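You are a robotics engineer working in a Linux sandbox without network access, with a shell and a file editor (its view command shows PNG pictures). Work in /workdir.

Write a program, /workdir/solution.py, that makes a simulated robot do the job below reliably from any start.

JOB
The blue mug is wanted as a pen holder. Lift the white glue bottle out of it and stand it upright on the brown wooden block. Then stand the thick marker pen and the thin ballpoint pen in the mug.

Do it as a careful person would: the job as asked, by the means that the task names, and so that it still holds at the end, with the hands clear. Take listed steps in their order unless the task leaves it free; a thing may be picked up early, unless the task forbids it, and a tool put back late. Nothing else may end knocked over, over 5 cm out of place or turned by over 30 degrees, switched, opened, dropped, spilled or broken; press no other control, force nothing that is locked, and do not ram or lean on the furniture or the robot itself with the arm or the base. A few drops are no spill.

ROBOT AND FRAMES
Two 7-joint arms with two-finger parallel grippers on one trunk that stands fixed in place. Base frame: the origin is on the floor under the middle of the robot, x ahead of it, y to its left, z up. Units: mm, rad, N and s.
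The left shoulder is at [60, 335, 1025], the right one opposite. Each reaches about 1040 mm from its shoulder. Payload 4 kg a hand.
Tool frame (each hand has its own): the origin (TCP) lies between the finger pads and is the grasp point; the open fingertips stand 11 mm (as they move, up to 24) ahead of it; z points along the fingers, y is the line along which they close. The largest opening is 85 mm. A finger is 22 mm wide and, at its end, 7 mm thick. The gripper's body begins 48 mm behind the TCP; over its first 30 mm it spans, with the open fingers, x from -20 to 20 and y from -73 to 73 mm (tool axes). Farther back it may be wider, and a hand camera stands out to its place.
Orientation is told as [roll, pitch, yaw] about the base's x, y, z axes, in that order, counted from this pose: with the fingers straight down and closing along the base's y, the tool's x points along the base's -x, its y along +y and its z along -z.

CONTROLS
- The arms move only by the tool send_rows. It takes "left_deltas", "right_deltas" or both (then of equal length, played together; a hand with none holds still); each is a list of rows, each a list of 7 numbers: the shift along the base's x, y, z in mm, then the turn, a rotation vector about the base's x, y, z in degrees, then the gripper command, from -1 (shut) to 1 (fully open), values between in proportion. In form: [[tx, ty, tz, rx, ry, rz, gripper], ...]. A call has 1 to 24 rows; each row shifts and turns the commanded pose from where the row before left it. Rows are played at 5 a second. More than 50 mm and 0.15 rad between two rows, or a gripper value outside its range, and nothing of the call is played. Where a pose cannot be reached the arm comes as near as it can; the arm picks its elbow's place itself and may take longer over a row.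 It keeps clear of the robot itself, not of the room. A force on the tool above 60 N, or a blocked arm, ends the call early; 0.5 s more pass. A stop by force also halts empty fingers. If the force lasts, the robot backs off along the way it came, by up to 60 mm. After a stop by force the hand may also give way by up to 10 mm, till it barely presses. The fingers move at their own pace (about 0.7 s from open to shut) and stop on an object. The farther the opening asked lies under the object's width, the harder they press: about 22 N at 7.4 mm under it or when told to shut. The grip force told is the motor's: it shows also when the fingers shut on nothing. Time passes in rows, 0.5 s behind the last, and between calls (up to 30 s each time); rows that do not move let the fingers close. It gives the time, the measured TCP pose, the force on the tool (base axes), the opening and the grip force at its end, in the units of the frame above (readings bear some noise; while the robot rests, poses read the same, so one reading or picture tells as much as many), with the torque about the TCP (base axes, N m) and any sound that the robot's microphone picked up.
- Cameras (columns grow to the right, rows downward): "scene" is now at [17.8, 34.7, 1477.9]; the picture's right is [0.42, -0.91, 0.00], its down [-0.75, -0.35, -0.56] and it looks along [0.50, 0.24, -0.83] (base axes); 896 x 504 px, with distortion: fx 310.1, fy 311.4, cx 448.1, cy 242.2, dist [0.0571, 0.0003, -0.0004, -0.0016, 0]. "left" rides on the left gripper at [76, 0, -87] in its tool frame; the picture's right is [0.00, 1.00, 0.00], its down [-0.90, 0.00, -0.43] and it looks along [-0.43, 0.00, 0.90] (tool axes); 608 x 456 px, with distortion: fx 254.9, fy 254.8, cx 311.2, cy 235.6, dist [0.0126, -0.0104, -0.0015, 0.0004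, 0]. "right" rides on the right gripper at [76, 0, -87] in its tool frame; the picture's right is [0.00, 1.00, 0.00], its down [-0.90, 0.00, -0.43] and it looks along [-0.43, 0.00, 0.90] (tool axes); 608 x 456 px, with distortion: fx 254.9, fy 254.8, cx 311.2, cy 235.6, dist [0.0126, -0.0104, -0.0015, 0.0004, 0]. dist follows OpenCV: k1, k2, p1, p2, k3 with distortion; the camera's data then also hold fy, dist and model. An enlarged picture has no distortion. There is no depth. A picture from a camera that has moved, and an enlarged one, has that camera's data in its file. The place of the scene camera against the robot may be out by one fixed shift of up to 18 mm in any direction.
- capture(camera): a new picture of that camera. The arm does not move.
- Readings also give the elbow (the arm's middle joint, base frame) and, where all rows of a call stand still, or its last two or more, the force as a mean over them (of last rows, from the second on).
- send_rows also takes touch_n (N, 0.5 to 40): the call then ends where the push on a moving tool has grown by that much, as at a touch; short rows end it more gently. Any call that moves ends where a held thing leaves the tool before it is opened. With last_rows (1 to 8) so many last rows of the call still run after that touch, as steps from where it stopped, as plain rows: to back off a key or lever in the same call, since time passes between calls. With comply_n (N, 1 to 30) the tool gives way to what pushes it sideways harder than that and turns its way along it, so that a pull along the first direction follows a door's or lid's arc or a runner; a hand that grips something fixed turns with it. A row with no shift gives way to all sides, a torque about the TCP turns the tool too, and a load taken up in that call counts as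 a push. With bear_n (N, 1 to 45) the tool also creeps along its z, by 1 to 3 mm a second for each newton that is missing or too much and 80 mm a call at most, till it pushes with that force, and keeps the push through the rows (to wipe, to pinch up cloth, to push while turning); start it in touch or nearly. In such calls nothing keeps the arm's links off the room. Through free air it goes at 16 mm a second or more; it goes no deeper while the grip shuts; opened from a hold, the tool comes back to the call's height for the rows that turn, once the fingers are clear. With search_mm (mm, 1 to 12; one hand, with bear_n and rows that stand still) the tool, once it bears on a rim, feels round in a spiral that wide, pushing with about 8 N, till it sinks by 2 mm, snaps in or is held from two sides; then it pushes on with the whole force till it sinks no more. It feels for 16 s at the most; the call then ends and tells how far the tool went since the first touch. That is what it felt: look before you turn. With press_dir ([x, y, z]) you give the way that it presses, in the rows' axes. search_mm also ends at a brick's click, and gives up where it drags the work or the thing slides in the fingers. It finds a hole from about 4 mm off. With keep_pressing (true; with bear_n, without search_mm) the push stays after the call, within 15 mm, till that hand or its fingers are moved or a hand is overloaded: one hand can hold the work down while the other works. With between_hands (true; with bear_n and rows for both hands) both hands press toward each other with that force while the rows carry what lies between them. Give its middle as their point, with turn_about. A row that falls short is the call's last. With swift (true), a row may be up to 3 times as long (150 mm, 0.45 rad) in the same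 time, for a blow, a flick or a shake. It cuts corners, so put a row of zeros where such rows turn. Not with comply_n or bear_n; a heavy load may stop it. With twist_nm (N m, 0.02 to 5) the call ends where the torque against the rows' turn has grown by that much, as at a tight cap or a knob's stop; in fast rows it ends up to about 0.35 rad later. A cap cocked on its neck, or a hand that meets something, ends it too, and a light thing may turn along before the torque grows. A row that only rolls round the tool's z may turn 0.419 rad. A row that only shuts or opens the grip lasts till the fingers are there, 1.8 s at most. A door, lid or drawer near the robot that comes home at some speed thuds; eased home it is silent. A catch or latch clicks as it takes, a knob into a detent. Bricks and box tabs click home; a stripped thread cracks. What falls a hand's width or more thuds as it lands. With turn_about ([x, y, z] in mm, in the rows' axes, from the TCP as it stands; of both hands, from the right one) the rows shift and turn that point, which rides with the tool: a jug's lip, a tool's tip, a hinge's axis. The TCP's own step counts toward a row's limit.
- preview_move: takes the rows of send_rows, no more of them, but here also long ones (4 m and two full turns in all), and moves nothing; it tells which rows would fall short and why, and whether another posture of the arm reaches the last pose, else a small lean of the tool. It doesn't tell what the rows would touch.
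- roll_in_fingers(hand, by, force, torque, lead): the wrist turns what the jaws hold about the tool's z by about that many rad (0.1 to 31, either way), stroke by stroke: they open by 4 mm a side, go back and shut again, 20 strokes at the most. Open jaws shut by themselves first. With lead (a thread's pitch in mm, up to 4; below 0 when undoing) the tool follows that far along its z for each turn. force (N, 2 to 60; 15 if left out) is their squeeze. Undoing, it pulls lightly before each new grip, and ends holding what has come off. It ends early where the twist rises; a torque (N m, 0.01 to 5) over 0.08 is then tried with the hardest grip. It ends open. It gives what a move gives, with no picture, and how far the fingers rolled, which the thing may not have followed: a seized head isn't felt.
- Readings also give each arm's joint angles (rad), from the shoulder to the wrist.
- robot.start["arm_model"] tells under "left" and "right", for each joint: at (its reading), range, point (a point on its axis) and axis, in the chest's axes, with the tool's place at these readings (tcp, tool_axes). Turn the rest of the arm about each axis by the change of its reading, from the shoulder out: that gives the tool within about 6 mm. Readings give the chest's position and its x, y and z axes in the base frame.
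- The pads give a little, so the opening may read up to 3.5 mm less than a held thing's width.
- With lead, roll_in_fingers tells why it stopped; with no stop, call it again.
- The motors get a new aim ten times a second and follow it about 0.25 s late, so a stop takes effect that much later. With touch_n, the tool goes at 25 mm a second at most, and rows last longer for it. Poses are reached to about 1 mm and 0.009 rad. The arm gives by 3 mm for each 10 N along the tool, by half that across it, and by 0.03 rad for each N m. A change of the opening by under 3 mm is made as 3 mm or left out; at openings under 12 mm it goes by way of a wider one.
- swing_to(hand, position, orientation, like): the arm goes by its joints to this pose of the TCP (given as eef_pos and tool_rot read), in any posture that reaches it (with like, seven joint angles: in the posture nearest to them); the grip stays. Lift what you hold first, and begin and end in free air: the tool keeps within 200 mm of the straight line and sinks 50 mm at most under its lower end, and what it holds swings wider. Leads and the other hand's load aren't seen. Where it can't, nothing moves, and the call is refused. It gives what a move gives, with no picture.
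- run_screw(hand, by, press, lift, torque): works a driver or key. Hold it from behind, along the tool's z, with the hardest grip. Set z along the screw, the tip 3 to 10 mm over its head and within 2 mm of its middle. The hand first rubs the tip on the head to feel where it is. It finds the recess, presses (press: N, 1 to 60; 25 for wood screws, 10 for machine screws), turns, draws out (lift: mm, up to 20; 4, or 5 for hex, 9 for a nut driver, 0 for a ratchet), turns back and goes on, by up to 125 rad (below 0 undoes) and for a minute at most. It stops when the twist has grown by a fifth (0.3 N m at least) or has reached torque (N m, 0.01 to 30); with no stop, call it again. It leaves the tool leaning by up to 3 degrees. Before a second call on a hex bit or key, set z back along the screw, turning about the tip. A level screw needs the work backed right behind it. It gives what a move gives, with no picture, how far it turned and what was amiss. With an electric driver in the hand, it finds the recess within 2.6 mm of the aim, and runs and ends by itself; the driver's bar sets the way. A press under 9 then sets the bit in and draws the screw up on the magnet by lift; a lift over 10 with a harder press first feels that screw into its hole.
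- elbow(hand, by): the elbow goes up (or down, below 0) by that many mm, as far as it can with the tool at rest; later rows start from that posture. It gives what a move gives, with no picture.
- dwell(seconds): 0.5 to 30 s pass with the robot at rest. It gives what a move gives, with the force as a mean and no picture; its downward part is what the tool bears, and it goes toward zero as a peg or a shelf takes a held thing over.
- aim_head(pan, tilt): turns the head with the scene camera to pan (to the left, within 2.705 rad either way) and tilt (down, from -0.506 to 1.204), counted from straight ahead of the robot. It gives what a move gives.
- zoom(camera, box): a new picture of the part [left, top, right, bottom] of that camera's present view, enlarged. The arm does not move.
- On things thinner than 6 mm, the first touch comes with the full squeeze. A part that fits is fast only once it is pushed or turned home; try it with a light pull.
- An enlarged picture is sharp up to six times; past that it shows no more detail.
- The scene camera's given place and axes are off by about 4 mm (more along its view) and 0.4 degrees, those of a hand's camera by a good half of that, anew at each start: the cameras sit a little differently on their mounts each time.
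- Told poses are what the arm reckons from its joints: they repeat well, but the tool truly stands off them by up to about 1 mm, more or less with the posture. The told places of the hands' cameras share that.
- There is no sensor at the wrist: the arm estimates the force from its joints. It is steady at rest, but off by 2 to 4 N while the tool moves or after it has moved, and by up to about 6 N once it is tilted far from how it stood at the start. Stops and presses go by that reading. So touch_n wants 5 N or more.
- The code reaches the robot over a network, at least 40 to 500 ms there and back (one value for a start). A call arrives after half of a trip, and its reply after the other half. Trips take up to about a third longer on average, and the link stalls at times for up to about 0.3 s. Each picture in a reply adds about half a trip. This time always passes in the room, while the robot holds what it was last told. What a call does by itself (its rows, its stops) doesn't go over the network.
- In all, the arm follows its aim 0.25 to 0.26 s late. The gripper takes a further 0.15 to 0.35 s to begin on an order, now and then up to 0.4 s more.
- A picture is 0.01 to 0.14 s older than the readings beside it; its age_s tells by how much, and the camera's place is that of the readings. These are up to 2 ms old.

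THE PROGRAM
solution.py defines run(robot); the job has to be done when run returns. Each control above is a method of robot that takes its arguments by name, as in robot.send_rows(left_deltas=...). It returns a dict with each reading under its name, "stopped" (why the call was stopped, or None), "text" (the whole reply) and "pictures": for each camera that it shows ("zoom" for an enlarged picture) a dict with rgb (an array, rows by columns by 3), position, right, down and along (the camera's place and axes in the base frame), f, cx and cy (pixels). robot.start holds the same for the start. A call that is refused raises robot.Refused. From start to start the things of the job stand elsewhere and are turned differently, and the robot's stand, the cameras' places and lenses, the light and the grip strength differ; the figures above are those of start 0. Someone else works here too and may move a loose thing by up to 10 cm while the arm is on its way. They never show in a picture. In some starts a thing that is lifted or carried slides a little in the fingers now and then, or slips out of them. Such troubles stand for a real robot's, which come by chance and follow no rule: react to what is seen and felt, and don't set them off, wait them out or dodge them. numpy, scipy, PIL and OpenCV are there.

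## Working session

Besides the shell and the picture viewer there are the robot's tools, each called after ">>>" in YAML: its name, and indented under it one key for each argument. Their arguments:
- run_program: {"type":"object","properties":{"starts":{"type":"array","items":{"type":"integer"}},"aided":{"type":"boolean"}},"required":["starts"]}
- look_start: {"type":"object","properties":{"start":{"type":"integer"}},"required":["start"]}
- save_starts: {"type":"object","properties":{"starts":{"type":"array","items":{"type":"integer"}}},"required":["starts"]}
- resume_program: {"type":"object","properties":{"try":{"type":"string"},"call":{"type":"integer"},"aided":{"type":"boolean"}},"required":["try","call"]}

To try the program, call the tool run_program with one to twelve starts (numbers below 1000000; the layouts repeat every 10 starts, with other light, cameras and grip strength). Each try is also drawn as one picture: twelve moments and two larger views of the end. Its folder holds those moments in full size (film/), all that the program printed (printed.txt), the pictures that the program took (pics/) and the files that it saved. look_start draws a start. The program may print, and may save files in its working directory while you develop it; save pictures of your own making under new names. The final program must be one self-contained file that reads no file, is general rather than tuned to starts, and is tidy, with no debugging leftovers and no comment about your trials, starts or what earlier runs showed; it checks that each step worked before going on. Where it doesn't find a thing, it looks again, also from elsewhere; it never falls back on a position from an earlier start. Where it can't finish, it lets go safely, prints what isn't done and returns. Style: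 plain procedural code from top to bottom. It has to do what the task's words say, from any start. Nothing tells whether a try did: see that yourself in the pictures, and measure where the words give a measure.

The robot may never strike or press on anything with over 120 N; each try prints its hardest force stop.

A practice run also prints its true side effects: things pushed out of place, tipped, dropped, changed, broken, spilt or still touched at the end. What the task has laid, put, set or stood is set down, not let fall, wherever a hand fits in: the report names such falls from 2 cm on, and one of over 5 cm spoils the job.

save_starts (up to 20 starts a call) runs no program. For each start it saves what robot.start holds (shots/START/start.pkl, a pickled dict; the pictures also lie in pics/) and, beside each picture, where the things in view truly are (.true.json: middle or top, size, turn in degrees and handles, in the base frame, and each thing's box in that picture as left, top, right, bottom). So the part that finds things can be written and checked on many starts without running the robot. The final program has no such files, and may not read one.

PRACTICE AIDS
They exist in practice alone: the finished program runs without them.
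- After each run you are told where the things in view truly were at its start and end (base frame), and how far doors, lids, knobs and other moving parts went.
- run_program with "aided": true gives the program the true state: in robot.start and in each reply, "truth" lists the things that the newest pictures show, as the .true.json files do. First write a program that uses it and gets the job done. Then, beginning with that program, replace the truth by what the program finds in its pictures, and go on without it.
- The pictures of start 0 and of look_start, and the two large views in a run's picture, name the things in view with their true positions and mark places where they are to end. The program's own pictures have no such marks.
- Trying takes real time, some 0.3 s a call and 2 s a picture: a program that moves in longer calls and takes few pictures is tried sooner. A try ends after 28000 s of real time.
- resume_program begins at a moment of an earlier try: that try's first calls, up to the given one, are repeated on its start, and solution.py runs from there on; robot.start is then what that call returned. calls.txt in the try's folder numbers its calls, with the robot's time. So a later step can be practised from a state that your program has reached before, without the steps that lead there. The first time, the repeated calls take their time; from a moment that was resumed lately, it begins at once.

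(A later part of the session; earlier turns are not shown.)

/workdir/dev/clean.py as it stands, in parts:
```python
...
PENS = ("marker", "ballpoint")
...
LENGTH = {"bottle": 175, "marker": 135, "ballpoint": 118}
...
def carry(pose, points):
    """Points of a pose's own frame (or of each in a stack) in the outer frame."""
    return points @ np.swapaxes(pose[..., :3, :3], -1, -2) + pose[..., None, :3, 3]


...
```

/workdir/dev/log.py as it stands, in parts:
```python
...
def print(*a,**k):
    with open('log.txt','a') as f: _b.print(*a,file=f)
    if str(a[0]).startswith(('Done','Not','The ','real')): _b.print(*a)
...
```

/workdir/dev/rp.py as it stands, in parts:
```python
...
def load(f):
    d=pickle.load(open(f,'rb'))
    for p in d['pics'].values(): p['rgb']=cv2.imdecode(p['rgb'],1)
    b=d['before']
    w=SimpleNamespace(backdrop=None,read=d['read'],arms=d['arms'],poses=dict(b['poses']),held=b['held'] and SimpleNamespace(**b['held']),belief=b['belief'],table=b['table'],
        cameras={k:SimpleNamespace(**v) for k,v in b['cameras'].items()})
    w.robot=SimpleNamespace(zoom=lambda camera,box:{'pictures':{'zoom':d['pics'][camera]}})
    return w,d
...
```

```bash
cd /workdir; cat dev/p2_vision.py
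```

```text
# ---------------------------------------------------------------- pictures

def camera_pose(picture):
    axes = np.column_stack([picture[key] for key in ("right", "down", "along")])
    return frame(picture["position"], Rotation.from_matrix(axes).as_matrix())


def project(view, points):
    """Pixels and depths of points."""
    local = within(view.eye, points)
    depth = np.maximum(local[..., 2:], 1.0)
    return local[..., :2] * view.f / depth + view.centre, depth[..., 0]


def sample(view, image, points):
    """An image's values where points appear in a view; 0 outside of it."""
    pixels = np.rint(project(view, points)[0]).astype(int)
    inside = np.all((pixels >= 0) & (pixels < image.shape[1::-1]), axis=-1)
    values = np.zeros(inside.shape + image.shape[2:], image.dtype)
    values[inside] = image[pixels[inside][:, 1], pixels[inside][:, 0]]
    return values


def outline(pixels):
    """The convex outline of some pixels, in sixteenths of a pixel."""
    return cv2.convexHull(np.rint(np.clip(pixels, -2e4, 2e4) * 16).astype(np.int32))


def robot_mask(w, view):
    """Where the robot's arms and hands show in a view."""
    mask = np.zeros(view.tone.shape[:2], np.uint8)
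    ball = turned((-45, 35), (0, 60), (45, 35), sides=8)
    for hand in HANDS:
        tool = tool_frame(w, hand)
        parts = [carry(tool, corners) for corners, _ in hand_parts(w.read[hand + "_grip_width"])]
        if hand != view.camera:
            joints = [w.arms[hand].shoulder, np.array(w.read[hand + "_elbow"]), on_axis(tool, -w.arms[hand].hand)]
            parts += [np.vstack([ball + a, ball + b]) for a, b in zip(joints, joints[1:])]
        for corners in parts[:5] if hand == view.camera else parts:
            pixels, depth = project(view, corners)
            if depth.min() > 5:
                rim = 1.0 if hand == view.camera else 5.0
                cv2.fillConvexPoly(mask, outline(pixels), 1, shift=4)
                cv2.polylines(mask, [outline(pixels)], True, 1, int(1 + 2 * rim * view.f / depth.mean()), shift=4)
    return mask > 0


def bench_points(w, view):
    """Where each pixel's line of sight meets the plane of the bench."""
    pixels = np.dstack(np.indices(view.tone.shape[:2])[::-1])
    rays = np.dstack([(pixels - view.centre) / view.f, np.ones(pixels.shape[:2])]) @ view.eye[:3, :3].T
    return view.eye[:3, 3] + rays * (w.table - view.eye[2, 3]) / np.minimum(rays[..., 2:], -0.01)


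def ramp(value, threshold, width):
    return np.clip((value - threshold) / width, -1, 1)


def classify(w, view):
    """Rates each pixel from -1 to 1 for each colour, by how it differs from the bench's wood."""
    camera = w.cameras[view.camera]
    view.eye = view.told @ camera.error
    view.free = ~robot_mask(w, view)
    red, blue, light = np.moveaxis(view.tone - camera.wood, 2, 0)
    wood = -ramp(np.hypot(red, blue), 0.07, 0.02)
    bare = light[(wood > 0) & view.free]
    light = light - (np.median(bare) if bare.size > 0.1 * light.size else 0)
    teal = np.minimum(ramp(-red, 0.17, 0.07), -ramp(blue, 0.3, 0.07))
    paler = ramp(blue - red + 0.15 * np.clip(light, 0, 0.3), 0.085, 0.04)
    grey = np.minimum.reduce([paler, -ramp(blue, 0.3, 0.07), -ramp(-red, 0.2, 0.05)])
    black = np.maximum(np.minimum(grey, ramp(-light, 0.25, 0.2)),
                       np.minimum(ramp(-light, 1.0, 0.2), -ramp(np.hypot(red, blue), 0.3, 0.07)))
    view.dull = np.dstack([np.minimum(grey, ramp(light, -0.3, 0.2)), black, np.maximum(grey, black), teal])
    if w.backdrop:
        # A dull colour tells nothing where the background has it too.
        telling = sample(w.backdrop, w.backdrop.telling, bench_points(w, view))
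        view.dull = np.where(telling, view.dull, np.minimum(view.dull, CHANCE))
    white, black, grey, teal = np.moveaxis(view.dull, 2, 0)
    purple = np.minimum(ramp(blue, 0.35, 0.15), ramp(red, 0.05, 0.08))
    view.colours = {
        "wood": wood, "teal": teal, "white": white, "black": black, "purple": purple, "any": np.zeros_like(wood),
        "blue": np.minimum(ramp(blue, 0.33, 0.15), ramp(-red, 0.1, 0.1)),
        "brown": np.minimum(ramp(red - blue, 0.15, 0.06), ramp(red, 0.065, 0.03)),
        "label": np.maximum(grey, purple),
        "teal or black": np.maximum(teal, black),
    }


def take_view(w, name, points=None):
    """A picture of one camera, enlarged to the given points if there are any."""
    camera = w.cameras[name]
    carrier = np.eye(4) if name == "scene" else tool_frame(w, name)
    limits = np.tile(camera.size, 2)
    window = limits * [0, 0, 1, 1]
    if points is not None:
        camera.eye = carrier @ camera.mount @ camera.error
        pixels = project(camera, points)[0]
        wanted = np.clip(np.r_[pixels.min(0), pixels.max(0)], 0, limits)
        if np.all(wanted[2:] - wanted[:2] > 40):
            window = wanted
    picture = w.robot.zoom(camera=name, box=[int(edge) for edge in window])["pictures"]["zoom"]
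    logs = np.log(cv2.GaussianBlur(picture["rgb"].astype(np.float32), (0, 0), 0.8) + 8)
    tone = np.dstack([logs[..., 0] - logs[..., 1], logs[..., 2] - logs[..., 1], logs.mean(2)])
    view = SimpleNamespace(camera=name, told=camera_pose(picture), tone=tone, f=picture["f"],
                           centre=np.array([picture["cx"], picture["cy"]]))
    camera.mount = np.linalg.inv(carrier) @ view.told
    classify(w, view)
    return view


# ---------------------------------------------------------------- fitting shapes to pictures

def paint(view, name, pose):
    """Draws a thing: part i as 1 + i, a band round it as 1 + i + the number of parts.

    Gives the drawing and the slice of the view that it covers."""
    projected = [project(view, carry(pose, corners)) for _, corners in PARTS[name]]
    depths = [depth.mean() for _, depth in projected]
    if min(depth.min() for _, depth in projected) < 15:
        return np.zeros((0, 0), np.uint8), np.s_[:0, :0]
    band = int(1 + 7 * view.f / np.mean(depths))
    pixels = np.vstack([pixels for pixels, _ in projected])
    size = view.free.shape[::-1]
    low = np.clip(pixels.min(0) - band, 0, size).astype(int)
    high = np.clip(pixels.max(0) + band, 0, size).astype(int)
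    drawing = np.zeros((high - low)[::-1], np.uint8)
    if drawing.size:
        outlines = [(int(i), outline(projected[i][0] - low)) for i in np.argsort(depths)[::-1]]
        for i, shape in outlines:
            cv2.polylines(drawing, [shape], True, 1 + i + len(outlines), band, shift=4)
        for i, shape in outlines:
            cv2.fillConvexPoly(drawing, shape, 1 + i, shift=4)
    return drawing, np.s_[low[1]:high[1], low[0]:high[0]]


def keep_backdrop(w, view):
    """Notes from a view where each dull colour stands out from what is behind the things."""
    view.telling = (cv2.dilate(view.dull, np.ones((5, 5), np.uint8)) <= CHANCE) | ~view.free[..., None]
    for name, pose in w.poses.items():
        drawing, window = paint(view, name, pose)
        view.telling[window][drawing > 0] = True
    w.backdrop = view


def evidence_for(w, name, views):
    """Per view: what each pixel scores under each number of a thing's drawing, and how much it counts.

    A pixel counts by its mm^2 but at most 1, so that coarse views count less. It does not count
    where the robot or a taller thing covers it, or another thing accounts for it."""
    spot = carry(w.poses[name], middle(name)[None])[0] if name in w.poses else ZONE_MIDDLE
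    flat = name == "block" or name in w.poses and abs(w.poses[name][2, 2]) < 0.01
    evidence = []
    for view in views:
        taken = np.zeros(view.free.shape, np.uint8)
        for other in w.poses.keys() - {name}:
            drawing, window = paint(view, other, w.poses[other])
            hides = other == "mug" and flat or other == "bottle" and name != "mug"
            for i, (colour, _) in enumerate(PARTS[other]):
                taken[window] |= (drawing == 1 + i) & (hides or view.colours[colour][window] > 0)
        area = np.float32(min(np.linalg.norm(spot - view.eye[:3, 3]) / view.f, 1) ** 2)
        counts = area * (view.free & (cv2.dilate(taken, np.ones((3, 3), np.uint8)) == 0))
        inside = [WEIGHT.get(colour, 1) * (view.colours[colour] - CHANCE) * counts for colour, _ in PARTS[name]]
        scores = np.stack([np.zeros_like(inside[0])] + inside + [-np.maximum(score, 0) for score in inside])
        evidence.append((view, scores, counts, area))
    return evidence


def agreement(evidence, name, pose):
    """How much better than by chance the pictures agree with a thing in this pose, in mm^2."""
    total = 0.0
    for view, scores, _, _ in evidence:
        drawing, window = paint(view, name, pose)
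        total += np.take_along_axis(scores[(slice(None),) + window], drawing[None], 0).sum()
    return total


def judge(evidence, name, pose):
    """A pose with how much of the thing shows (1: one whole view), how well that matches, and both in one."""
    visible, whole = 1.0, 1.0
    weights = np.array([0] + [WEIGHT.get(colour, 1) for colour, _ in PARTS[name]] + [0] * len(PARTS[name]))
    for view, _, counts, area in evidence:
        drawing, window = paint(view, name, pose)
        visible += (weights[drawing] * counts[window]).sum()
        whole = max(whole, area * weights[drawing].sum())
    score = agreement(evidence, name, pose)
    shown = visible / whole if visible > 1 else 0
    return SimpleNamespace(pose=pose, shown=shown, match=CHANCE + score / visible, merit=score / whole)


def refine(evidence, name, pose_of, start, steps=(4, 2, 1, 0.5)):
    """Climbs from `start` to the numbers whose pose agrees best with the pictures."""
    best = np.array(start, float)
    top = agreement(evidence, name, pose_of(best))
    for step in steps:
        for _ in range(10):
            before = top
            for move in np.eye(len(best)) * step:
                for numbers in (best + move, best - move):
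                    score = agreement(evidence, name, pose_of(numbers))
                    if score > top:
                        best, top = numbers, score
                        break
            if top == before:
                break
    return judge(evidence, name, pose_of(best))


def refine_along(evidence, name, pose, pivot, shifts, turns, **options):
    """Refines a pose by shifts along some directions and turns about some axes through a pivot."""
    shifts, turns = np.reshape(shifts, (-1, 3)), np.reshape(turns, (-1, 3))

    def pose_of(numbers):
        return frame(numbers[:len(shifts)] @ shifts) @ turned_about(pivot, numbers[len(shifts):] @ turns / 60) @ pose

    return refine(evidence, name, pose_of, np.zeros(len(shifts) + len(turns)), **options)


# ---------------------------------------------------------------- finding the things

def support(w, name, places):
    """The height of what a thing rests on at these (x, y): bench, block or the mug's floor."""
    places = np.asarray(places)[..., :2]
    points = np.concatenate([places, np.full(places.shape[:-1] + (1,), w.table)], -1)
    height = points[..., 2].copy()
    if name in LENGTH and "block" in w.poses:
        height += BLOCK_HEIGHT * np.all(np.abs(within(w.poses["block"], points)[..., :2]) < (57, 32), axis=-1)
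    if name == "bottle" and "mug" in w.poses:
        height += MUG_FLOOR * (np.linalg.norm(places - w.poses["mug"][:2, 3], axis=-1) < 25)
    return height


def resting_pose(w, name, lying, numbers):
    """The pose(s) of a thing at rest, from (x, y) of its key part and its turn as an arc at 60 mm."""
    numbers = np.asarray(numbers, float)
    turn = Rotation.from_rotvec(numbers[..., 2:] / 60 * UP).as_matrix()
    height = support(w, name, numbers) + (LYING_HEIGHT[name] if lying else middle(name)[2])
    if lying:
        turn = turn @ np.array([[0, 0, 1], [1, 0, 0], [0, 1, 0]])
    return frame(np.concatenate([numbers[..., :2], height[..., None]], -1) - turn @ middle(name), turn)


def leaning_pose(w, name, flipped, numbers):
    """The pose of a pen in the mug, from (x, y) of its foot and of where it passes the rim."""
    room = MUG_BORE - LYING_HEIGHT[name] + 1
    low, high = (spot * min(1.0, room / max(np.linalg.norm(spot), 1e-6)) for spot in np.reshape(numbers, (2, 2)))
    axis = unit(np.r_[high - low, MUG_HEIGHT - MUG_FLOOR - LYING_HEIGHT[name] / 2])
    foot = w.poses["mug"][:3, 3] + np.r_[low, MUG_FLOOR + LYING_HEIGHT[name] * np.hypot(*axis[:2])]
    if flipped:
        foot, axis = foot + LENGTH[name] * axis, -axis
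    side = unit(np.cross([0, 1, 0], axis))
    return frame(foot, np.column_stack([side, np.cross(axis, side), axis]))


def zone_grid(step):
    xs, ys = np.arange(*ZONE_X, step), np.arange(*ZONE_Y, step)
    return np.stack(np.meshgrid(xs, ys, indexing="ij"), -1).astype(float)


def votes_for(evidence, number, points):
    """What points score, in all views together, under one number of a drawing."""
    return sum(sample(view, scores[number], points) / area for view, scores, _, area in evidence)


def resting_guesses(w, evidence, name, lying, count):
    """The likeliest places of a thing at rest anywhere in the zone, as (votes, numbers)."""
    places = zone_grid(3 if name == "ballpoint" else 6).reshape(-1, 2)
    height = support(w, name, places) + (LYING_HEIGHT[name] if lying else middle(name)[2])
    votes = votes_for(evidence, 1 + KEY_PART[name], np.c_[places, height])
    places = places[votes > max(0, 0.3 * votes.max())]
    if not len(places):
        return []
    arcs = np.linspace(0, 120 * np.pi, 36 if lying else 8, endpoint=False)
    numbers = np.c_[np.repeat(places, len(arcs), 0), np.tile(arcs, len(places))]
    poses = resting_pose(w, name, lying, numbers)
    votes = np.zeros(len(numbers))
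    for i, (_, corners) in enumerate(PARTS[name]):
        centre, half = corners.mean(0), np.ptp(corners, axis=0) / 2
        probes = {1 + i: centre + 0.6 * np.diag(half)[np.argmax(half)] * [[-1], [0], [1]]}
        if name in PENS:
            probes[1 + i + len(PARTS[name])] = centre + [[half[0] + 8, 0, 0], [-half[0] - 8, 0, 0]]
        for number, points in probes.items():
            votes += votes_for(evidence, number, carry(poses, points)).sum(1)
    guesses = []
    while len(guesses) < count and votes.max() > 0:
        best = numbers[np.argmax(votes)]
        guesses.append((votes.max(), best))
        alike = np.cos((numbers[:, 2] - best[2]) / 60) > 0.5
        votes[alike & (np.linalg.norm(numbers[:, :2] - best[:2], axis=1) < 40)] = 0
    return guesses


def resting_fits(w, evidence, name):
    fits = []
    for lying in {"mug": [False], "block": [False], "bottle": [False, True]}.get(name, [True]):
        for _, guess in resting_guesses(w, evidence, name, lying, 3):
            fits.append(refine(evidence, name, lambda numbers: resting_pose(w, name, lying, numbers), guess, COARSE))
    return [settle(evidence, name, fit.pose) for fit in fits] if name == "mug" else fits


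def best_turn(evidence, name, pose, pivot, axis):
    """The best of a thing's poses all round an axis."""
    turns = [turned_about(pivot, angle * axis) @ pose for angle in np.arange(0, 2 * np.pi, np.pi / 12)]
    return max(turns, key=lambda option: agreement(evidence, name, option))


def leaning_fits(w, evidence, name):
    spots = [np.zeros(2)] + list(turned((0, 24), sides=6)[:, :2])
    starts = [np.r_[low, high] for low in spots for high in turned((0, 28), sides=14)[:, :2]]
    fits = []
    for flipped in (False, True):
        def pose_of(numbers):
            return leaning_pose(w, name, flipped, numbers)
        rough = [judge(evidence, name, pose_of(start)) for start in starts]
        ranks = np.argsort([-fit.merit - fit.shown for fit in rough])  # a near miss before a hidden pose
        fits += [refine(evidence, name, pose_of, starts[i]) for i in ranks[:3]]
    return fits


def convincing(fit):
    return fit.merit > 0.04 and fit.shown > 0.25


def settle(evidence, name, pose):
    """Refines the pose of a thing at rest by sliding and turning it on what it rests on."""
    if name in ("mug", "bottle") and pose[2, 2] > 0.99:
        pose = best_turn(evidence, name, pose, pose[:3, 3], pose[:3, 2])
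    return refine_along(evidence, name, pose, carry(pose, middle(name)[None])[0], np.eye(3)[:2], UP)


def likeliest(name, expected, fits):
    """The best fit, given that a thing is more likely to be near where it is expected."""
    return max(fits, key=lambda fit: fit.merit - min(0.008 * displacement(name, expected, fit.pose), 0.25))


def find(w, name, views):
    """Searches the pictures for a thing that is not in a hand, and notes its pose if it shows."""
    evidence = evidence_for(w, name, views)
    fits = [judge(evidence, name, w.poses[name]), settle(evidence, name, w.poses[name])] if name in w.poses else []
    if not (fits and fits[1].match > 0.6 and fits[1].shown > 1 and is_level(fits[1].pose)):
        fits += resting_fits(w, evidence, name)
        if name in PENS and "mug" in w.poses:
            fits += leaning_fits(w, evidence, name)
    if not fits:
        return False
    if name in w.poses:
        # Only a strong likeness may move a thing far, or from a place that does not show empty.
        reach = 70 if fits[0].merit > -0.05 else 160
        fits = [fit for fit in fits if displacement(name, w.poses[name], fit.pose) < reach or fit.merit > 0.55]
    best = max(fits, key=lambda fit: fit.merit)
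    if name in LENGTH and best.shown > 1.5 and best.match < 0.5:
        askew = refine_along(evidence, name, best.pose, on_axis(best.pose, LENGTH[name] / 2), np.eye(3), np.eye(3))
        if askew.match > best.match + 0.2:
            fits.append(askew)
    best = likeliest(name, w.poses.get(name, best.pose), fits)
    found = convincing(best) and (name in w.poses or best.merit > 0.15)
    if found:
        w.poses[name] = best.pose
    return found


def find_held(w, views):
    """Finds how the held thing sits in the fingers, if it has plainly slid or swung between them."""
    name, tool = w.held.name, tool_frame(w, w.held.hand)
    evidence = evidence_for(w, name, views)
    pads, axes = on_axis(tool, 15), tool[:3, :3].T
    pose = w.poses[name]
    if name == "bottle":
        pose = best_turn(evidence, name, pose, pose[:3, 3], pose[:3, 2])
    fits = [judge(evidence, name, pose), refine_along(evidence, name, pose, pads, axes, axes[1])]
    if fits[0].match < CHANCE:
        fits.append(refine_along(evidence, name, best_turn(evidence, name, pose, pads, axes[1]), pads, axes, axes[1]))
    best = likeliest(name, pose, fits)
    if convincing(best) and best.match > fits[0].match + 0.08:
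        pose = best.pose
    w.poses[name], w.held.grip = pose, np.linalg.inv(tool) @ pose


def in_mug(w, name, pose):
    """Whether a thing in this pose reaches well down into the mug."""
    if "mug" not in w.poses:
        return False
    ends = within(w.poses["mug"], carry(pose, np.array([[0, 0, 0], [0, 0, LENGTH[name]]], float)))
    foot, top = ends[np.argsort(ends[:, 2])]
    return np.hypot(*foot[:2]) < MUG_BORE and foot[2] < 0.6 * MUG_HEIGHT and top[2] > 0.9 * MUG_HEIGHT


def is_level(pose):
    """Whether a thing stands upright or lies flat."""
    return abs(pose[2, 2]) > 0.9999 or abs(pose[2, 2]) < 0.01


def align_cameras(w, views, names):
    """Corrects the cameras' mounts and the bench's height, so that all views agree on these things.

    What earlier pictures told is kept as w.belief: its numbers, and a matrix of their weights."""
    centres = [carry(w.poses[name], middle(name)[None])[0] - w.table * UP for name in names]
    rays = []
    for i, name in enumerate(names):
        for evidence in evidence_for(w, name, views):
            view = evidence[0]
            fit = refine_along([evidence], name, w.poses[name], centres[i], view.eye[:3, :2].T, [], steps=COARSE)
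            centre = carry(fit.pose, middle(name)[None])
            if fit.match > 0.4 and fit.shown > 0.6 and sample(view, view.free, centre)[0]:
                ray = within(view.eye, centre[0])
                rays.append((i, view, unit(ray) / (1 + ray[2] / view.f)))

    def unpack(numbers):
        errors = numbers[:18].reshape(3, 6)
        mounts = frame(errors[:, :3], Rotation.from_rotvec(errors[:, 3:], degrees=True).as_matrix())
        return dict(zip(CAMERAS, mounts)), np.c_[numbers[19:].reshape(-1, 2), np.full(len(names), numbers[18])]

    def misses(numbers):
        errors, shifts = unpack(numbers)
        off = [np.cross(within(view.told @ errors[view.camera], centres[i] + shifts[i]), ray) for i, view, ray in rays]
        return np.concatenate([weights @ (numbers[:19] - believed), numbers[19:] / 50] + off)

    believed, weights = w.belief
    found = least_squares(misses, np.r_[believed, np.zeros(2 * len(names))], loss="soft_l1", f_scale=2)
    spread = np.linalg.inv(found.jac.T @ found.jac)[:19, :19]
    w.belief = found.x[:19], np.linalg.cholesky(np.linalg.inv(spread)).T
    errors, shifts = unpack(found.x)
    slides = dict(zip(names, shifts[:, :2]))
    for name in w.poses:
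        w.poses[name] = frame(np.r_[slides.get(name, (0, 0)), found.x[18] - w.table]) @ w.poses[name]
    w.table = found.x[18]
    for view in views:
        w.cameras[view.camera].error = errors[view.camera]
        classify(w, view)


def note_bench_height(w, height):
    """Adds a felt height of the bench, good to a millimetre, to what is believed."""
    believed, weights = w.belief
    both = np.vstack([weights, np.eye(19)[18]])
    w.belief = np.linalg.lstsq(both, np.r_[weights @ believed, height], rcond=None)[0], both


def find_bench(w, views):
    """Finds the mug, and by it the bench's height and the colour of the wood in each camera."""
    evidence = evidence_for(w, "mug", views)
    options = []
    for w.table in np.arange(550.0, 1000.0, 12.0):
        for _, guess in resting_guesses(w, evidence, "mug", False, 1):
            options.append(judge(evidence, "mug", resting_pose(w, "mug", False, guess)))
    if not options:
        return False
    pose = max(options, key=lambda fit: fit.merit).pose
    fit = refine_along(evidence, "mug", pose, pose[:3, 3], np.eye(3), UP, steps=COARSE)
    if fit.match < 0.1:
        return False
    w.poses["mug"], w.table = fit.pose, fit.pose[2, 3]
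    around = fit.pose[:3, 3] + turned(*[(0, radius) for radius in range(70, 200, 10)], sides=60)
    for view in views:
        tones = sample(view, view.tone, around)[sample(view, view.free, around)]
        if len(tones) > 50:
            w.cameras[view.camera].wood = np.median(tones, axis=0)
        classify(w, view)
    doubts = [10, 10, 10, 0.35, 0.35, 0.35] + [2.5, 2.5, 3.5, 0.25, 0.25, 0.25] * 2 + [50]
    w.belief = np.r_[np.zeros(18), w.table], np.diag(1 / np.array(doubts))
    align_cameras(w, views, ["mug"])
    del w.poses["mug"]
    return find(w, "mug", views)


def map_clutter(w, views):
    """Notes where the bench begins and how far each spot of it is from anything that covers the wood."""
    step = 5
    places = zone_grid(step)
    points = np.dstack([places, np.full(places.shape[:2], w.table)])
    bare = np.any([sample(view, (view.colours["wood"] > 0) & view.free, points) for view in views], axis=0)
    bare = cv2.morphologyEx(bare.astype(np.uint8), cv2.MORPH_OPEN, np.ones((3, 3), np.uint8)) > 0
    w.front = places[np.argmax(bare.mean(1) > 0.5 * bare.mean(1).max()), 0, 0]
    covered = ~bare & (places[..., 0] > w.front + 2 * step)
    for name, pose in w.poses.items():
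        covered &= gap_to(name, pose, points) > 30
    covered = cv2.morphologyEx(covered.astype(np.uint8), cv2.MORPH_OPEN, np.ones((7, 7), np.uint8))
    w.clutter = step * (cv2.distanceTransform(1 - covered, cv2.DIST_L2, 3)
                        - cv2.distanceTransform(covered, cv2.DIST_L2, 3))
```

```bash
cd /workdir; ls runs | tail -12; cut -c1-220 runs/027_start108/log.txt | head -40; for s in 101 102 103 104 105 106 107 109 110; do grep -m4 "^   t" runs/027_start$s/log.txt | cut -c1-160; echo; done; cat dev/pt.py
```

```text
026_start94
026_start95
027_start101
027_start102
027_start103
027_start104
027_start105
027_start106
027_start107
027_start108
027_start109
027_start110
   t6 l n22 [480, 342, 1081, -50, 0, 55] w85.2 F[0.0, 1.4, -0.6] q[1.4, -0.4, 1.8, 2.0, -0.7, 0.9, 1.8]  
   t12 r n22 [481, -338, 1080, 50, 0, 55] w85.2 F[5.9, 1.0, -0.2] q[-0.2, 0.2, 0.6, 2.0, -1.1, 1.3, 2.1]  
BENCH True 765.973087188297
LOOK1 tb765.2 cpu4.7  | mug m0.90 s2.1 | bot m0.83 s1.7 @[817, 119, 860] y88 e90 | blo m0.94 s1.7 @[914, -76, 765] y91 e90 | mar m0.71 s2.5 @[649, 194, 774] y74 e0 | bal m0.68 s2.6 @[716, -40, 770] y-90 e0
CLOSE_IN {'bottle'} None
  plan right cost1.32 goal[808, 114, 919, 31, 0, 50] ('right', 0, 50)  cpu0.3
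   t27 r n19 [807, 112, 990, 31, 0, 50] w70.0 F[5.3, 0.4, 0.0] q[0.7, 0.9, 0.4, 1.0, -0.7, 0.5, 0.4]  
LOOK2 tb761.3 cpu1.2  | mug m0.90 s1.7 | bot m0.74 s1.7 @[822, 121, 856] y91 e90 | blo m0.93 s1.2 | mar m0.81 s1.5 | bal m0.63 s2.0
  plan right cost1.49 goal[813, 115, 915, 31, 0, 50] ('right', 0, 50)  cpu0.1
   t32 r n1 [813, 116, 986, 31, 0, 50] w70.4 F[4.5, -0.8, 0.0] q[0.7, 0.9, 0.4, 0.9, -0.7, 0.5, 0.4]  
   t36 r n15 [813, 114, 927, 31, 0, 50] w70.0 F[4.9, 0.6, 1.1] q[0.7, 1.0, 0.3, 1.0, -0.7, 0.3, 0.5]  
   t39 r n13 [813, 116, 915, 31, 0, 50] w70.4 F[5.6, 0.2, 1.9] q[0.7, 1.0, 0.3, 1.0, -0.7, 0.3, 0.5]  
   t41 r n1 [813, 116, 917, 31, 0, 50] w30.4 F[6.3, 0.5, 2.4] q[0.7, 1.0, 0.3, 1.0, -0.7, 0.3, 0.5]  
   t44 r n8 [813, 116, 976, 31, 0, 50] w29.2 F[4.4, 0.8, -3.3] q[0.7, 1.0, 0.4, 1.0, -0.7, 0.4, 0.5]  
LOOK3 tb761.3 cpu1.1  | mug m0.91 s1.8 | bot held m0.70 s0.8 @[823, 120, 910] y-104 e88 | blo m0.93 s1.1 | mar m0.78 s1.3 | bal m0.63 s1.8
   grip foot [-108.2    1.5  108.9] top [22.1  1.5 -7.8] axis [ 42.7  -0.  -38.2]
CLOSE_IN {'block'} bottle
  plan right cost0.85 goal[909, -76, 937, 29, 0, 48]  [12.4  0.   0.   0.   0.   0. ] cpu0.2
   t52 r n23 [909, -76, 960, 29, 0, 48] w29.2 F[4.7, 0.3, -2.5] q[0.3, 1.0, 0.3, 0.8, -0.8, 0.6, 0.7]  
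LOOK4 tb761.5 cpu1.2  | mug m0.83 s1.8 | bot held m0.59 s1.3 @[918, -72, 895] y-106 e89 | blo m0.81 s0.6 | mar m0.80 s1.9 | bal m0.62 s1.6
   grip foot [-108.2    1.5  108.9] top [22.1  1.5 -7.8] axis [ 42.7   0.  -38.2]
  plan right cost0.15 goal[910, -77, 937, 29, 0, 48]  [12.4  0.   0.   0.   0.   0. ] cpu0.2
   t56 r n2 [909, -78, 972, 30, 0, 48] w29.2 F[4.8, 0.4, -2.2] q[0.3, 1.0, 0.3, 0.8, -0.8, 0.6, 0.7]  
   t58 r n6 [911, -76, 950, 30, 0, 48] w29.2 F[4.3, 0.2, -1.1] q[0.3, 1.0, 0.3, 0.8, -0.8, 0.6, 0.8]  
   t63 r n24 [911, -77, 934, 29, 0, 48] w29.2 F[5.7, -0.2, 2.1] q[0.3, 1.0, 0.2, 0.8, -0.8, 0.5, 0.8] STOP stopped in row 22 (right hand): the force on the tool changed by as much as 
LOOK5 tb761.5 cpu1.2  | mug m0.86 s1.7 | bot held m0.67 s1.4 @[920, -74, 868] y-106 e90 | blo m0.81 s0.5 | mar m0.80 s1.9 | bal m0.63 s1.7
   grip foot [-108.2    1.5  108.9] top [22.1  1.5 -7.8] axis [ 42.7   0.  -38.2]
   t67 r n1 [911, -77, 934, 29, 0, 48] w54.8 F[5.5, -0.1, 1.8] q[0.3, 1.0, 0.2, 0.8, -0.8, 0.5, 0.8]  
   t70 r n10 [891, -88, 984, 29, 0, 48] w54.8 F[5.1, 0.5, -1.0] q[0.3, 0.9, 0.2, 0.9, -0.8, 0.6, 0.8]  
   t74 r n18 [480, -339, 1080, 50, 0, 55] w54.8 F[4.9, 1.1, -0.4] q[-0.4, 0.2, 0.3, 2.0, -1.1, 1.3, 2.1]  
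   t76 r n1 [480, -339, 1080, 50, 0, 55] w85.2 F[4.9, 1.0, -0.2] q[-0.4, 0.2, 0.3, 2.0, -1.1, 1.3, 2.1]  
   elbow {'hand': 'right', 'by': 200} [-0.4, 0.2, 0.3, 2.0, -1.1, 1.3, 2.1] None
LOOK6 tb761.7 cpu0.9  | mug m0.88 s2.0 | bot m0.71 s1.7 | blo m0.85 s1.2 | mar m0.72 s2.9 | bal m0.63 s2.0
CLOSE_IN {'marker'} None
  plan left cost1.44 goal[635, 138, 789, -106, 0, -36] ('left', -1, 36, 0, 20)  cpu1.0
   PREVIEW left hand would fall short: row 14, 15, 16, 17 (row 14: joint 1 at its end (1 is at the shoulder); short by 12.0 mm and 0.087 rad; another posture of the arm reaches the last pose)
  plan right cost1.53 goal[635, 138, 789, -106, 0, -36] ('right', -1, 36, 0, 20)  cpu1.5
   t89 r n24 [612, 69, 901, -84, 0, -23] w38.4 F[2.4, 0.3, -0.5] q[0.6, 0.9, 0.3, 1.0, -0.6, 1.2, -1.7]  
   t90 r n4 [635, 137, 902, -106, 0, -36] w38.4 F[3.4, 0.4, -0.4] q[0.6, 0.9, 0.2, 1.2, -0.9, 0.8, -1.8]  
LOOK7 tb764.2 cpu1.7  | mug m0.92 s1.2 | bot m0.70 s1.0 | blo m0.92 s0.9 | mar m0.73 s2.6 | bal m0.63 s0.9
   t6 l n22 [479, 342, 1079, -50, 0, 55] w85.1 F[-0.8, -0.4, -1.0] q[-0.9, 0.2, -0.3, 2.0, -1.0, 1.2, 2.1]  
   t12 r n22 [479, -340, 1081, 50, 0, 55] w85.1 F[-0.1, -3.3, 0.2] q[-0.2, 0.2, 0.6, 2.0, -1.1, 1.3, 2.1]  
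   t24 r n19 [805, 115, 994, 31, 0, 50] w70.3 F[0.9, -4.4, 0.7] q[0.7, 0.9, 0.4, 1.0, -0.7, 0.5, 0.4]  
   t27 r n1 [808, 115, 987, 31, 0, 50] w70.0 F[0.7, -3.2, 0.2] q[0.7, 0.9, 0.4, 1.0, -0.7, 0.4, 0.4]  

   t7 l n22 [479, 341, 1082, -50, 0, 55] w85.1 F[-0.1, -1.6, -0.1] q[-0.7, 0.2, 0.0, 2.0, -1.1, 1.2, 2.1]  
   t12 r n22 [480, -339, 1080, 50, 0, 55] w85.1 F[0.2, 1.9, -1.3] q[-0.9, 0.2, -0.3, 2.0, -1.0, 1.2, 2.1]  
   t25 l n15 [809, 68, 991, -19, 0, 40] w70.4 F[0.2, -1.3, -1.0] q[0.5, 0.8, 0.4, 1.1, -0.5, 0.6, 0.3]  
   t29 l n1 [811, 71, 990, -19, 0, 40] w70.4 F[0.6, -2.0, 0.3] q[0.5, 0.8, 0.4, 1.1, -0.5, 0.6, 0.3]  

   t6 l n22 [481, 340, 1079, -50, 0, 55] w85.1 F[1.7, -0.2, -1.2] q[-0.6, 0.2, 0.0, 2.0, -1.1, 1.2, 2.1]  
   t12 r n22 [481, -339, 1080, 50, 0, 55] w85.1 F[-3.5, -2.8, 1.5] q[-1.5, 0.3, -1.0, 2.0, -0.9, 1.0, 1.9]  
   t23 l n13 [712, 72, 988, -22, 0, 40] w70.4 F[0.7, -0.8, 1.4] q[0.6, 0.6, 0.4, 1.5, -0.6, 0.4, 0.5]  
   t26 l n1 [711, 74, 988, -22, 0, 40] w70.4 F[2.3, -1.2, 1.3] q[0.6, 0.6, 0.4, 1.5, -0.6, 0.4, 0.5]  

   t6 l n22 [481, 340, 1079, -50, 0, 55] w85.3 F[2.6, -1.7, -1.4] q[-0.9, 0.2, -0.2, 2.0, -1.0, 1.2, 2.1]  
   t12 r n22 [479, -339, 1080, 50, 0, 55] w85.3 F[-0.7, -0.3, 0.6] q[-0.2, 0.2, 0.5, 2.0, -1.1, 1.3, 2.1]  
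   t23 l n14 [710, 33, 993, -25, 0, 40] w70.5 F[3.9, -0.4, -0.9] q[0.5, 0.6, 0.2, 1.5, -0.3, 0.4, 0.3]  
   t25 l n1 [713, 26, 991, -25, 0, 40] w70.5 F[2.0, -1.6, -1.2] q[0.6, 0.6, 0.2, 1.4, -0.3, 0.4, 0.2]  

   t7 l n22 [479, 340, 1081, -50, 0, 55] w85.1 F[-1.6, -0.6, 2.4] q[-0.9, 0.2, -0.3, 2.0, -1.0, 1.2, 2.1]  
   t12 r n22 [479, -341, 1080, 50, 0, 55] w85.1 F[0.0, -2.5, -0.6] q[-0.2, 0.2, 0.5, 2.0, -1.1, 1.3, 2.1]  
   t27 r n18 [805, 65, 995, 28, 0, 50] w70.3 F[0.5, -3.6, -0.1] q[0.7, 0.9, 0.4, 1.1, -0.7, 0.4, 0.5]  
   t31 r n1 [809, 66, 991, 28, 0, 50] w70.3 F[-0.7, -2.4, 0.7] q[0.7, 0.9, 0.4, 1.1, -0.7, 0.4, 0.5]  

   t6 l n22 [481, 339, 1080, -50, 0, 55] w85.1 F[1.2, 2.7, -0.6] q[-1.0, 0.2, -0.4, 2.0, -1.0, 1.1, 2.0]  
   t11 r n22 [480, -340, 1080, 50, 0, 55] w85.1 F[-1.2, 0.3, -0.3] q[-0.9, 0.2, -0.3, 2.0, -1.0, 1.2, 2.1]  
   t23 r n16 [768, 15, 986, 26, 0, 40] w70.3 F[-1.1, -1.3, -0.7] q[0.6, 0.8, 0.2, 1.2, -0.3, 0.5, 0.2]  
   t27 r n1 [764, 17, 986, 27, 0, 40] w70.3 F[1.0, -1.0, -0.1] q[0.6, 0.8, 0.2, 1.2, -0.3, 0.5, 0.2]  

   t6 l n22 [479, 340, 1079, -50, 0, 55] w85.2 F[1.4, -1.0, 3.5] q[-0.4, 0.2, 0.3, 2.0, -1.1, 1.3, 2.1]  
   t12 r n22 [480, -340, 1079, 50, 0, 55] w85.2 F[0.0, 1.5, 0.2] q[-0.9, 0.2, -0.3, 2.0, -1.0, 1.2, 2.1]  
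   t24 r n16 [764, 16, 990, 27, 0, 40] w70.4 F[-0.4, 0.8, 0.5] q[0.5, 0.8, 0.2, 1.2, -0.3, 0.6, 0.2]  
   t28 r n1 [765, 18, 992, 27, 0, 40] w70.4 F[0.1, 1.4, 0.8] q[0.6, 0.8, 0.2, 1.1, -0.3, 0.6, 0.2]  

   t7 l n22 [480, 340, 1080, -50, 0, 55] w85.2 F[0.7, -0.6, 0.1] q[-0.9, 0.2, -0.3, 2.0, -1.0, 1.2, 2.1]  
   t12 r n22 [480, -340, 1079, 50, 0, 55] w85.2 F[-2.6, 5.9, -3.4] q[-1.2, 0.2, -0.7, 2.0, -1.0, 1.1, 2.0]  
   t27 r n17 [766, 67, 989, 30, 0, 40] w69.9 F[-2.1, 3.5, -3.0] q[0.5, 0.8, 0.0, 1.0, -0.1, 0.6, 0.0]  
   t32 r n1 [764, 68, 987, 30, 0, 40] w69.9 F[-2.3, 3.2, -3.3] q[0.5, 0.8, 0.0, 1.0, -0.1, 0.6, 0.0]  

   t6 l n22 [480, 341, 1081, -50, 0, 55] w85.3 F[0.2, -1.9, 0.9] q[-0.8, 0.2, -0.2, 2.0, -1.0, 1.2, 2.1]  
   t12 r n22 [480, -341, 1080, 50, 0, 55] w85.3 F[0.2, -0.5, -1.0] q[-0.2, 0.2, 0.6, 2.0, -1.1, 1.3, 2.1]  
   t24 l n13 [757, 122, 996, -17, 0, 40] w70.6 F[-0.6, -0.2, 0.2] q[0.5, 0.6, 0.3, 1.4, -0.4, 0.5, 0.3]  
   t28 l n1 [761, 122, 993, -17, 0, 40] w70.6 F[-1.5, 0.1, 0.2] q[0.5, 0.6, 0.3, 1.4, -0.4, 0.5, 0.4]  

import pickle,glob,time,sys,json
exec(open('dev/clean.py').read())
np.set_printoptions(precision=0,suppress=True,linewidth=200)
NM={'mug':'mug','bottle':'glue bottle','block':'burnishing block','marker':'marker pen','ballpoint':'ballpoint pen'}
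def world(s):
    T={}
    for f in glob.glob(f'shots/{s}/pics/*.true.json')+glob.glob(f'shots/1{s}/pics/*.true.json'):
        T.update({t['name']:t for t in json.load(open(f))['things']})
    w=set_up(SimpleNamespace(start=pickle.load(open(f'shots/{s}/start.pkl','rb'))))
    w.table=765.; w.front=T['mug']['centre'][0]-230; w.clutter=np.full(zone_grid(5).shape[:2],200.)
    for h in HANDS: put(w,h,mirrored(h,POST))
    for n in PARTS:
        t=T[NM[n]]; c=np.array(t['centre'][:2])+([0,18] if n=='mug' else 0)
        w.poses[n]=resting_pose(w,n,n in PENS,[*c,np.radians(t['yaw'])*60])
        if n in PENS: w.poses[n][:2,3]+=c-on_axis(w.poses[n],LENGTH[n]/2)[:2]
    return w
def put(w,h,p):
    T=tool_frames(p); w.read[h+'_eef_pos']=T[:3,3]; w.read[h+'_tool_rot']=Rotation.from_matrix(T[:3,:3]*[-1,1,-1]).as_euler('xyz'); w.arms[h].heading=p[3]
def rooms(w,h,pose,op,ign):
    p,r,_=hand_skin(op); p=carry(tool_frames(pose),p)
    return {n[:3]:round(float((gap_to(n,w.poses[n],p)-r).min())) for n in w.poses if n!=ign and (gap_to(n,w.poses[n],p)-r).min()<20}
if __name__=='__main__':
  for s in range(10):
    w=world(s); print('layout',s)
    for n in TARGET:
        t0=time.time(); g=next(grips(w,n,None),None); t1=time.time()
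        if g is None: print('  NO GRIP',n); continue
        h=g.hand; w.arms[h].opening=g.opening; r1=route(w,h,g.near); t2=time.time()
        a=f'  {n[:4]} {g.key} c{g.cost:.1f} {g.goal} {rooms(w,h,g.goal,g.opening,None)} far{r1[-1][:3]}'
        put(w,h,g.goal); w.held=as_held(w,n,g,tool_frames(g.goal)); w.arms[h].opening=0
        p=placings(w,w.held,TARGET[n],None)[0]; t3=time.time(); r2=route(w,h,p.near)
        P=tool_frames(p.goal)@w.held.grip
        print(a,f'\n       -> c{p.cost:.1f} {p.numbers} {rooms(w,h,p.goal,p.release,n)} own',{k[:3]:round(float(gap_to(k,w.poses[k],carry(P,thing_skin(n))).min())) for k in ('mug','marker') if k!=n},f'over{r2[-1][2]-p.near[2]:.0f} t{t1-t0:.1f} {t2-t1:.1f} {t3-t2:.1f}')
        if n=='bottle': w.poses[n]=frame(8*UP)@P
        else:
            d=unit((on_axis(P,LENGTH[n]-w.held.foot)-on_axis(P,w.held.foot))[:2]); w.poses[n]=leaning_pose(w,n,w.held.foot>0,np.r_[-20*d,30*d])
        w.held=None; put(w,h,mirrored(h,POST))
```

```bash
cd /workdir; for d in runs/02[3-7]_start*; do awk -v d=$d '/CLOSE_IN/{c=$0} /^  plan/{ if (c ~ /mug/) last[c]=$0 } END{for(k in last) print d, substr(k,18), substr(last[k],8,110)}' $d/log.txt; done | sort -k2,2 -k1,1 | cut -c6-170
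```

```text
023_start83 ballpoint left cost2.43 goal[699, 47, 895, 11, 4, 46]  [ 33.5   4.2   1.6  -9.3 -11.4   5.1] cpu0.7
023_start85 ballpoint left cost2.63 goal[780, 49, 894, 20, 0, 55]  [ 40.5  -0.4  -3.1 -13.3  -9.9   4.6] cpu0.9
025_start86 ballpoint left cost2.52 goal[747, 21, 897, -53, 5, 46]  [-28.8   5.1   7.5 -12.    1.3   8.7] cpu0.8
025_start87 ballpoint left cost2.94 goal[731, 12, 891, 20, 2, 59]  [ 43.9   1.7  -5.2 -11.4   4.3   8.3] cpu0.8
025_start89 ballpoint left cost3.75 goal[736, 74, 894, 28, -2, 53]  [ 47.8  -2.1   0.9 -15.3  10.3   7.1] cpu0.9
026_start90 ballpoint right cost4.02 goal[755, 82, 898, 55, 4, 53]  [ 23.    4.5   1.3  -7.3 -19.4   9.7] cpu1.0
026_start91 ballpoint left cost4.84 goal[790, 87, 893, 22, 2, 54]  [ 39.2   2.4   0.4 -10.6 -17.2   5.5] cpu0.7
026_start92 ballpoint left cost3.33 goal[802, 70, 897, -56, 0, 52]  [-35.6  -0.4   2.   -9.3 -16.6   8.6] cpu0.9
026_start93 ballpoint right cost3.48 goal[729, 45, 902, 59, 0, 47]  [ 28.8   0.2   6.7  11.7 -16.8   8.6] cpu0.9
026_start94 ballpoint right cost2.83 goal[729, -2, 901, 53, 1, 45]  [ 26.1   0.7   8.7   9.3 -15.    9.7] cpu1.0
026_start95 ballpoint left cost3.40 goal[796, 83, 892, 22, -3, 50]  [40.1 -2.8  1.1 -6.1 14.4  4.2] cpu0.9
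027_start101 ballpoint left cost3.34 goal[796, 97, 894, 7, 4, 49]  [ 24.    4.2   3.9 -10.8 -15.5   5.4] cpu1.1
027_start102 ballpoint left cost1.68 goal[795, 44, 900, 9, 7, 50]  [28.9  7.4 -1.4 -4.4 -9.1  7.9] cpu1.0
027_start103 ballpoint left cost2.83 goal[711, 48, 897, 5, 1, 44]  [ 27.7   0.8   4.1   2.  -19.1   4.7] cpu0.9
027_start104 ballpoint left cost2.76 goal[720, 2, 897, 11, 0, 47]  [ 37.2  -0.    4.9   6.6 -15.8   9.4] cpu0.9
027_start105 ballpoint left cost4.15 goal[781, 53, 892, 14, 1, 54]  [ 34.6   0.8   0.1 -17.9 -11.1   4.6] cpu1.1
027_start106 ballpoint left cost2.74 goal[747, 35, 898, -74, 2, 58]  [-49.    2.4   1.7 -15.2  -4.6  10. ] cpu1.2
027_start107 ballpoint left cost4.57 goal[742, -6, 892, 14, 2, 53]  [ 39.2   2.4   0.4 -10.6 -17.2   5.5] cpu0.8
027_start108 ballpoint left cost5.81 goal[785, 89, 888, 23, 5, 61]  [38.7  5.5 -7.  -7.1 -7.6  4.3] cpu0.9
027_start109 ballpoint left cost2.66 goal[768, 47, 899, 8, 3, 45]  [ 29.4   3.3   5.7   4.3 -13.2   8.8] cpu0.9
027_start110 ballpoint left cost4.05 goal[735, 108, 894, 32, 0, 49]  [ 49.2  -0.2  -0.5 -18.8  -5.5   5. ] cpu0.9
023_start83 marker left cost0.66 goal[729, 68, 907, -26, 0, 37]  [-4.7 -0.3 10.   0.3  3.6  0.2] cpu0.5
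023_start85 marker left cost0.75 goal[826, 81, 902, -39, -1, 48]  [-20.1  -1.1   6.    6.5   4.4   0.4] cpu0.5
025_start86 marker left cost1.01 goal[776, 15, 897, -8, 3, 44]  [15.8  3.2  7.7  4.7  0.  -1.6] cpu0.5
025_start87 marker left cost0.55 goal[773, 15, 902, -30, 2, 45]  [-6.2  1.6  6.8  4.  -1.4 -3.5] cpu0.6
025_start89 marker right cost0.63 goal[775, 73, 902, 28, -3, 45]  [-1.  -2.7  9.2  2.8 -1.9 -0.2] cpu0.5
026_start90 marker left cost0.87 goal[770, 115, 897, 2, 2, 44]  [19.2  2.3  8.   2.2 -1.2 -2.3] cpu0.5
026_start91 marker right cost0.89 goal[823, 105, 899, 41, 2, 52]  [10.8  2.3  2.4  7.7 -1.5 -2. ] cpu0.5
026_start92 marker left cost0.78 goal[823, 82, 901, -9, -4, 45]  [ 9.9 -3.9  9.3 -1.4  3.1 -1.2] cpu0.5
026_start93 marker right cost0.56 goal[726, 78, 900, 32, -2, 39]  [ 0.5 -1.5  6.7  2.4  3.6 -1.9] cpu0.5
026_start94 marker right cost1.00 goal[721, 22, 902, 58, 0, 44]  [29.8  0.2  9.6 -3.4  1.  -0.7] cpu0.5
026_start95 marker left cost0.90 goal[826, 61, 902, 2, 0, 44]  [21.9  0.3  8.   2.7 -6.2 -1. ] cpu0.5
027_start101 marker left cost0.68 goal[823, 127, 902, -20, 0, 44]  [-4.7 -0.3 10.   0.3  3.6  0.2] cpu0.6
027_start102 marker right cost1.13 goal[812, 78, 910, 27, -6, 49]  [-0.9 -5.7  5.4  3.5  0.5  7.6] cpu0.5
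027_start103 marker right cost0.75 goal[722, 78, 901, 42, -2, 43]  [11.  -2.1 10.   2.3 -0.5 -0.1] cpu0.5
027_start104 marker right cost1.00 goal[719, 24, 899, 58, 0, 43]  [29.8  0.2  9.6 -3.4  1.  -0.7] cpu0.4
027_start105 marker right cost0.99 goal[829, 61, 903, 44, 5, 52]  [15.6  5.5  8.1  0.4  0.4  4.4] cpu0.6
027_start106 marker left cost0.72 goal[775, 13, 900, -5, 4, 47]  [18.6  3.7  7.1  5.1  0.2 -0.1] cpu0.5
027_start107 marker left cost0.74 goal[769, 8, 903, -7, 6, 47]  [16.9  5.7  6.5  1.2 -1.   0.6] cpu0.5
027_start108 marker right cost0.93 goal[796, 118, 900, 55, -5, 51]  [23.8 -5.   2.6 -8.4  0.6 -0.7] cpu0.5
027_start109 marker right cost0.67 goal[769, 74, 899, 46, -1, 46]  [16.2 -1.   7.3 -1.   3.6 -2.6] cpu0.6
027_start110 marker left cost0.67 goal[779, 122, 905, -8, -3, 39]  [ 8.6 -2.5  8.   3.4 -4.9 -0.3] cpu0.5awk: fatal: cannot open file `runs/024_start72/log.txt' for reading: No such file or directory
```

```bash
cd /workdir; cat > dev/mk.py <<'EOF'
import pickle,glob,sys
exec(open('dev/clean.py').read())
np.set_printoptions(precision=0,suppress=True,linewidth=200)
for d in sorted(sum([glob.glob(f'runs/{r}_start*') for r in sys.argv[1:]],[])):
    fs=sorted(glob.glob(d+'/look*.pkl'),key=lambda f:int(f.split('look')[-1][:-4]))
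    if not fs: continue
    P=pickle.load(open(fs[-1],'rb'))['after']; s=d
    for n in PENS:
        if n not in P: continue
        e=carry(P[n],np.array([[0,0,0],[0,0,LENGTH[n]]],float))-P['mug'][:3,3]; e=e[np.argsort(e[:,2])]
        rim=e[0]+(e[1]-e[0])*(95-e[0,2])/max(1,(e[1,2]-e[0,2]))
        s+=f" {n[:4]} foot{e[0]} rim{rim[:2]} lean{np.degrees(np.arccos(abs(P[n][2,2]))):.0f}"
    print(s)
EOF
python dev/mk.py 023 025 026 027
```

```text
runs/023_start81 mark foot[-84. 135.   9.] rim[-10398.  -5194.] lean90 ball foot[-103. -100.    4.] rim[   -49. -10779.] lean90
runs/023_start83 mark foot[6. 4. 9.] rim[23. -8.] lean13 ball foot[-6. -5.  8.] rim[ -1. -29.] lean16
runs/023_start84 mark foot[-130.   -1.    9.] rim[-4730. 10659.] lean90 ball foot[-102. -100.    5.] rim[   -49. -10779.] lean90
runs/023_start85 mark foot[ 4. 16.  9.] rim[7. 7.] lean6 ball foot[ -8. -22.   8.] rim[-28. -15.] lean14
runs/025_start86 mark foot[-8.  6. 10.] rim[21. -7.] lean20 ball foot[-1. -3.  8.] rim[  5. -30.] lean17
runs/025_start87 mark foot[ 8. -2.  9.] rim[ 18. -17.] lean12 ball foot[-8. -6.  8.] rim[-31.  -8.] lean15
runs/025_start89 mark foot[-1. -6. 10.] rim[19. 16.] lean19 ball foot[-2. 31.  8.] rim[-19.  26.] lean11
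runs/026_start90 mark foot[ 3. -2.  9.] rim[24. -7.] lean14 ball foot[ -4. -20.   7.] rim[ -7. -21.] lean2
runs/026_start91 mark foot[ 1. -0.  8.] rim[6. 0.] lean3 ball foot[125. -70.   5.] rim[10790.  -604.] lean90
runs/026_start92 mark foot[-8.  5. 10.] rim[25.  6.] lean21 ball foot[-21.  -3.   8.] rim[ -9. -17.] lean12
runs/026_start93 mark foot[-5. -2. 10.] rim[15. 17.] lean18 ball foot[ 12. -18.   8.] rim[24.  7.] lean18
runs/026_start94 mark foot[-2.  4.  9.] rim[11. 24.] lean16 ball foot[18. -7.  8.] rim[21. 15.] lean14
runs/026_start95 mark foot[-4. -5. 10.] rim[23. -5.] lean18 ball foot[-24.  13.   9.] rim[27.  8.] lean31
runs/027_start101 mark foot[-7.  9. 10.] rim[22. -4.] lean21 ball foot[  0. -19.   8.] rim[ 20. -20.] lean13
runs/027_start102 mark foot[ 6. -1. 10.] rim[ 9. 24.] lean16 ball foot[-10.   0.   8.] rim[ -2. -30.] lean19
runs/027_start103 mark foot[3. 2. 9.] rim[ 9. 25.] lean16 ball foot[  4. -17.   9.] rim[21. 16.] lean24
runs/027_start104 mark foot[-6.  1. 10.] rim[ 8. 26.] lean18 ball foot[  3. -18.   9.] rim[21. 20.] lean26
runs/027_start105 mark foot[-9.  5. 10.] rim[23.  8.] lean21 ball foot[-32.  -4.  10.] rim[27. -8.] lean35
runs/027_start106 mark foot[8. 2. 9.] rim[ 23. -10.] lean13 ball foot[ -2. -21.   8.] rim[-29. -10.] lean19
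runs/027_start107 mark foot[-4.  6. 10.] rim[ 18. -15.] lean19 ball foot[  0. -16.   8.] rim[ 10. -27.] lean10
runs/027_start108 mark foot[ 6. 26.  9.] rim[-5.  9.] lean13 ball foot[-70.  12.  -0.] rim[-1076.  1923.] lean87
runs/027_start109 mark foot[-3.  2.  9.] rim[ 7. 24.] lean16 ball foot[  2. -16.   9.] rim[22. 19.] lean25
runs/027_start110 mark foot[ 2. -5.  9.] rim[25.  0.] lean15 ball foot[-29. -14.  10.] rim[23. 16.] lean35
```

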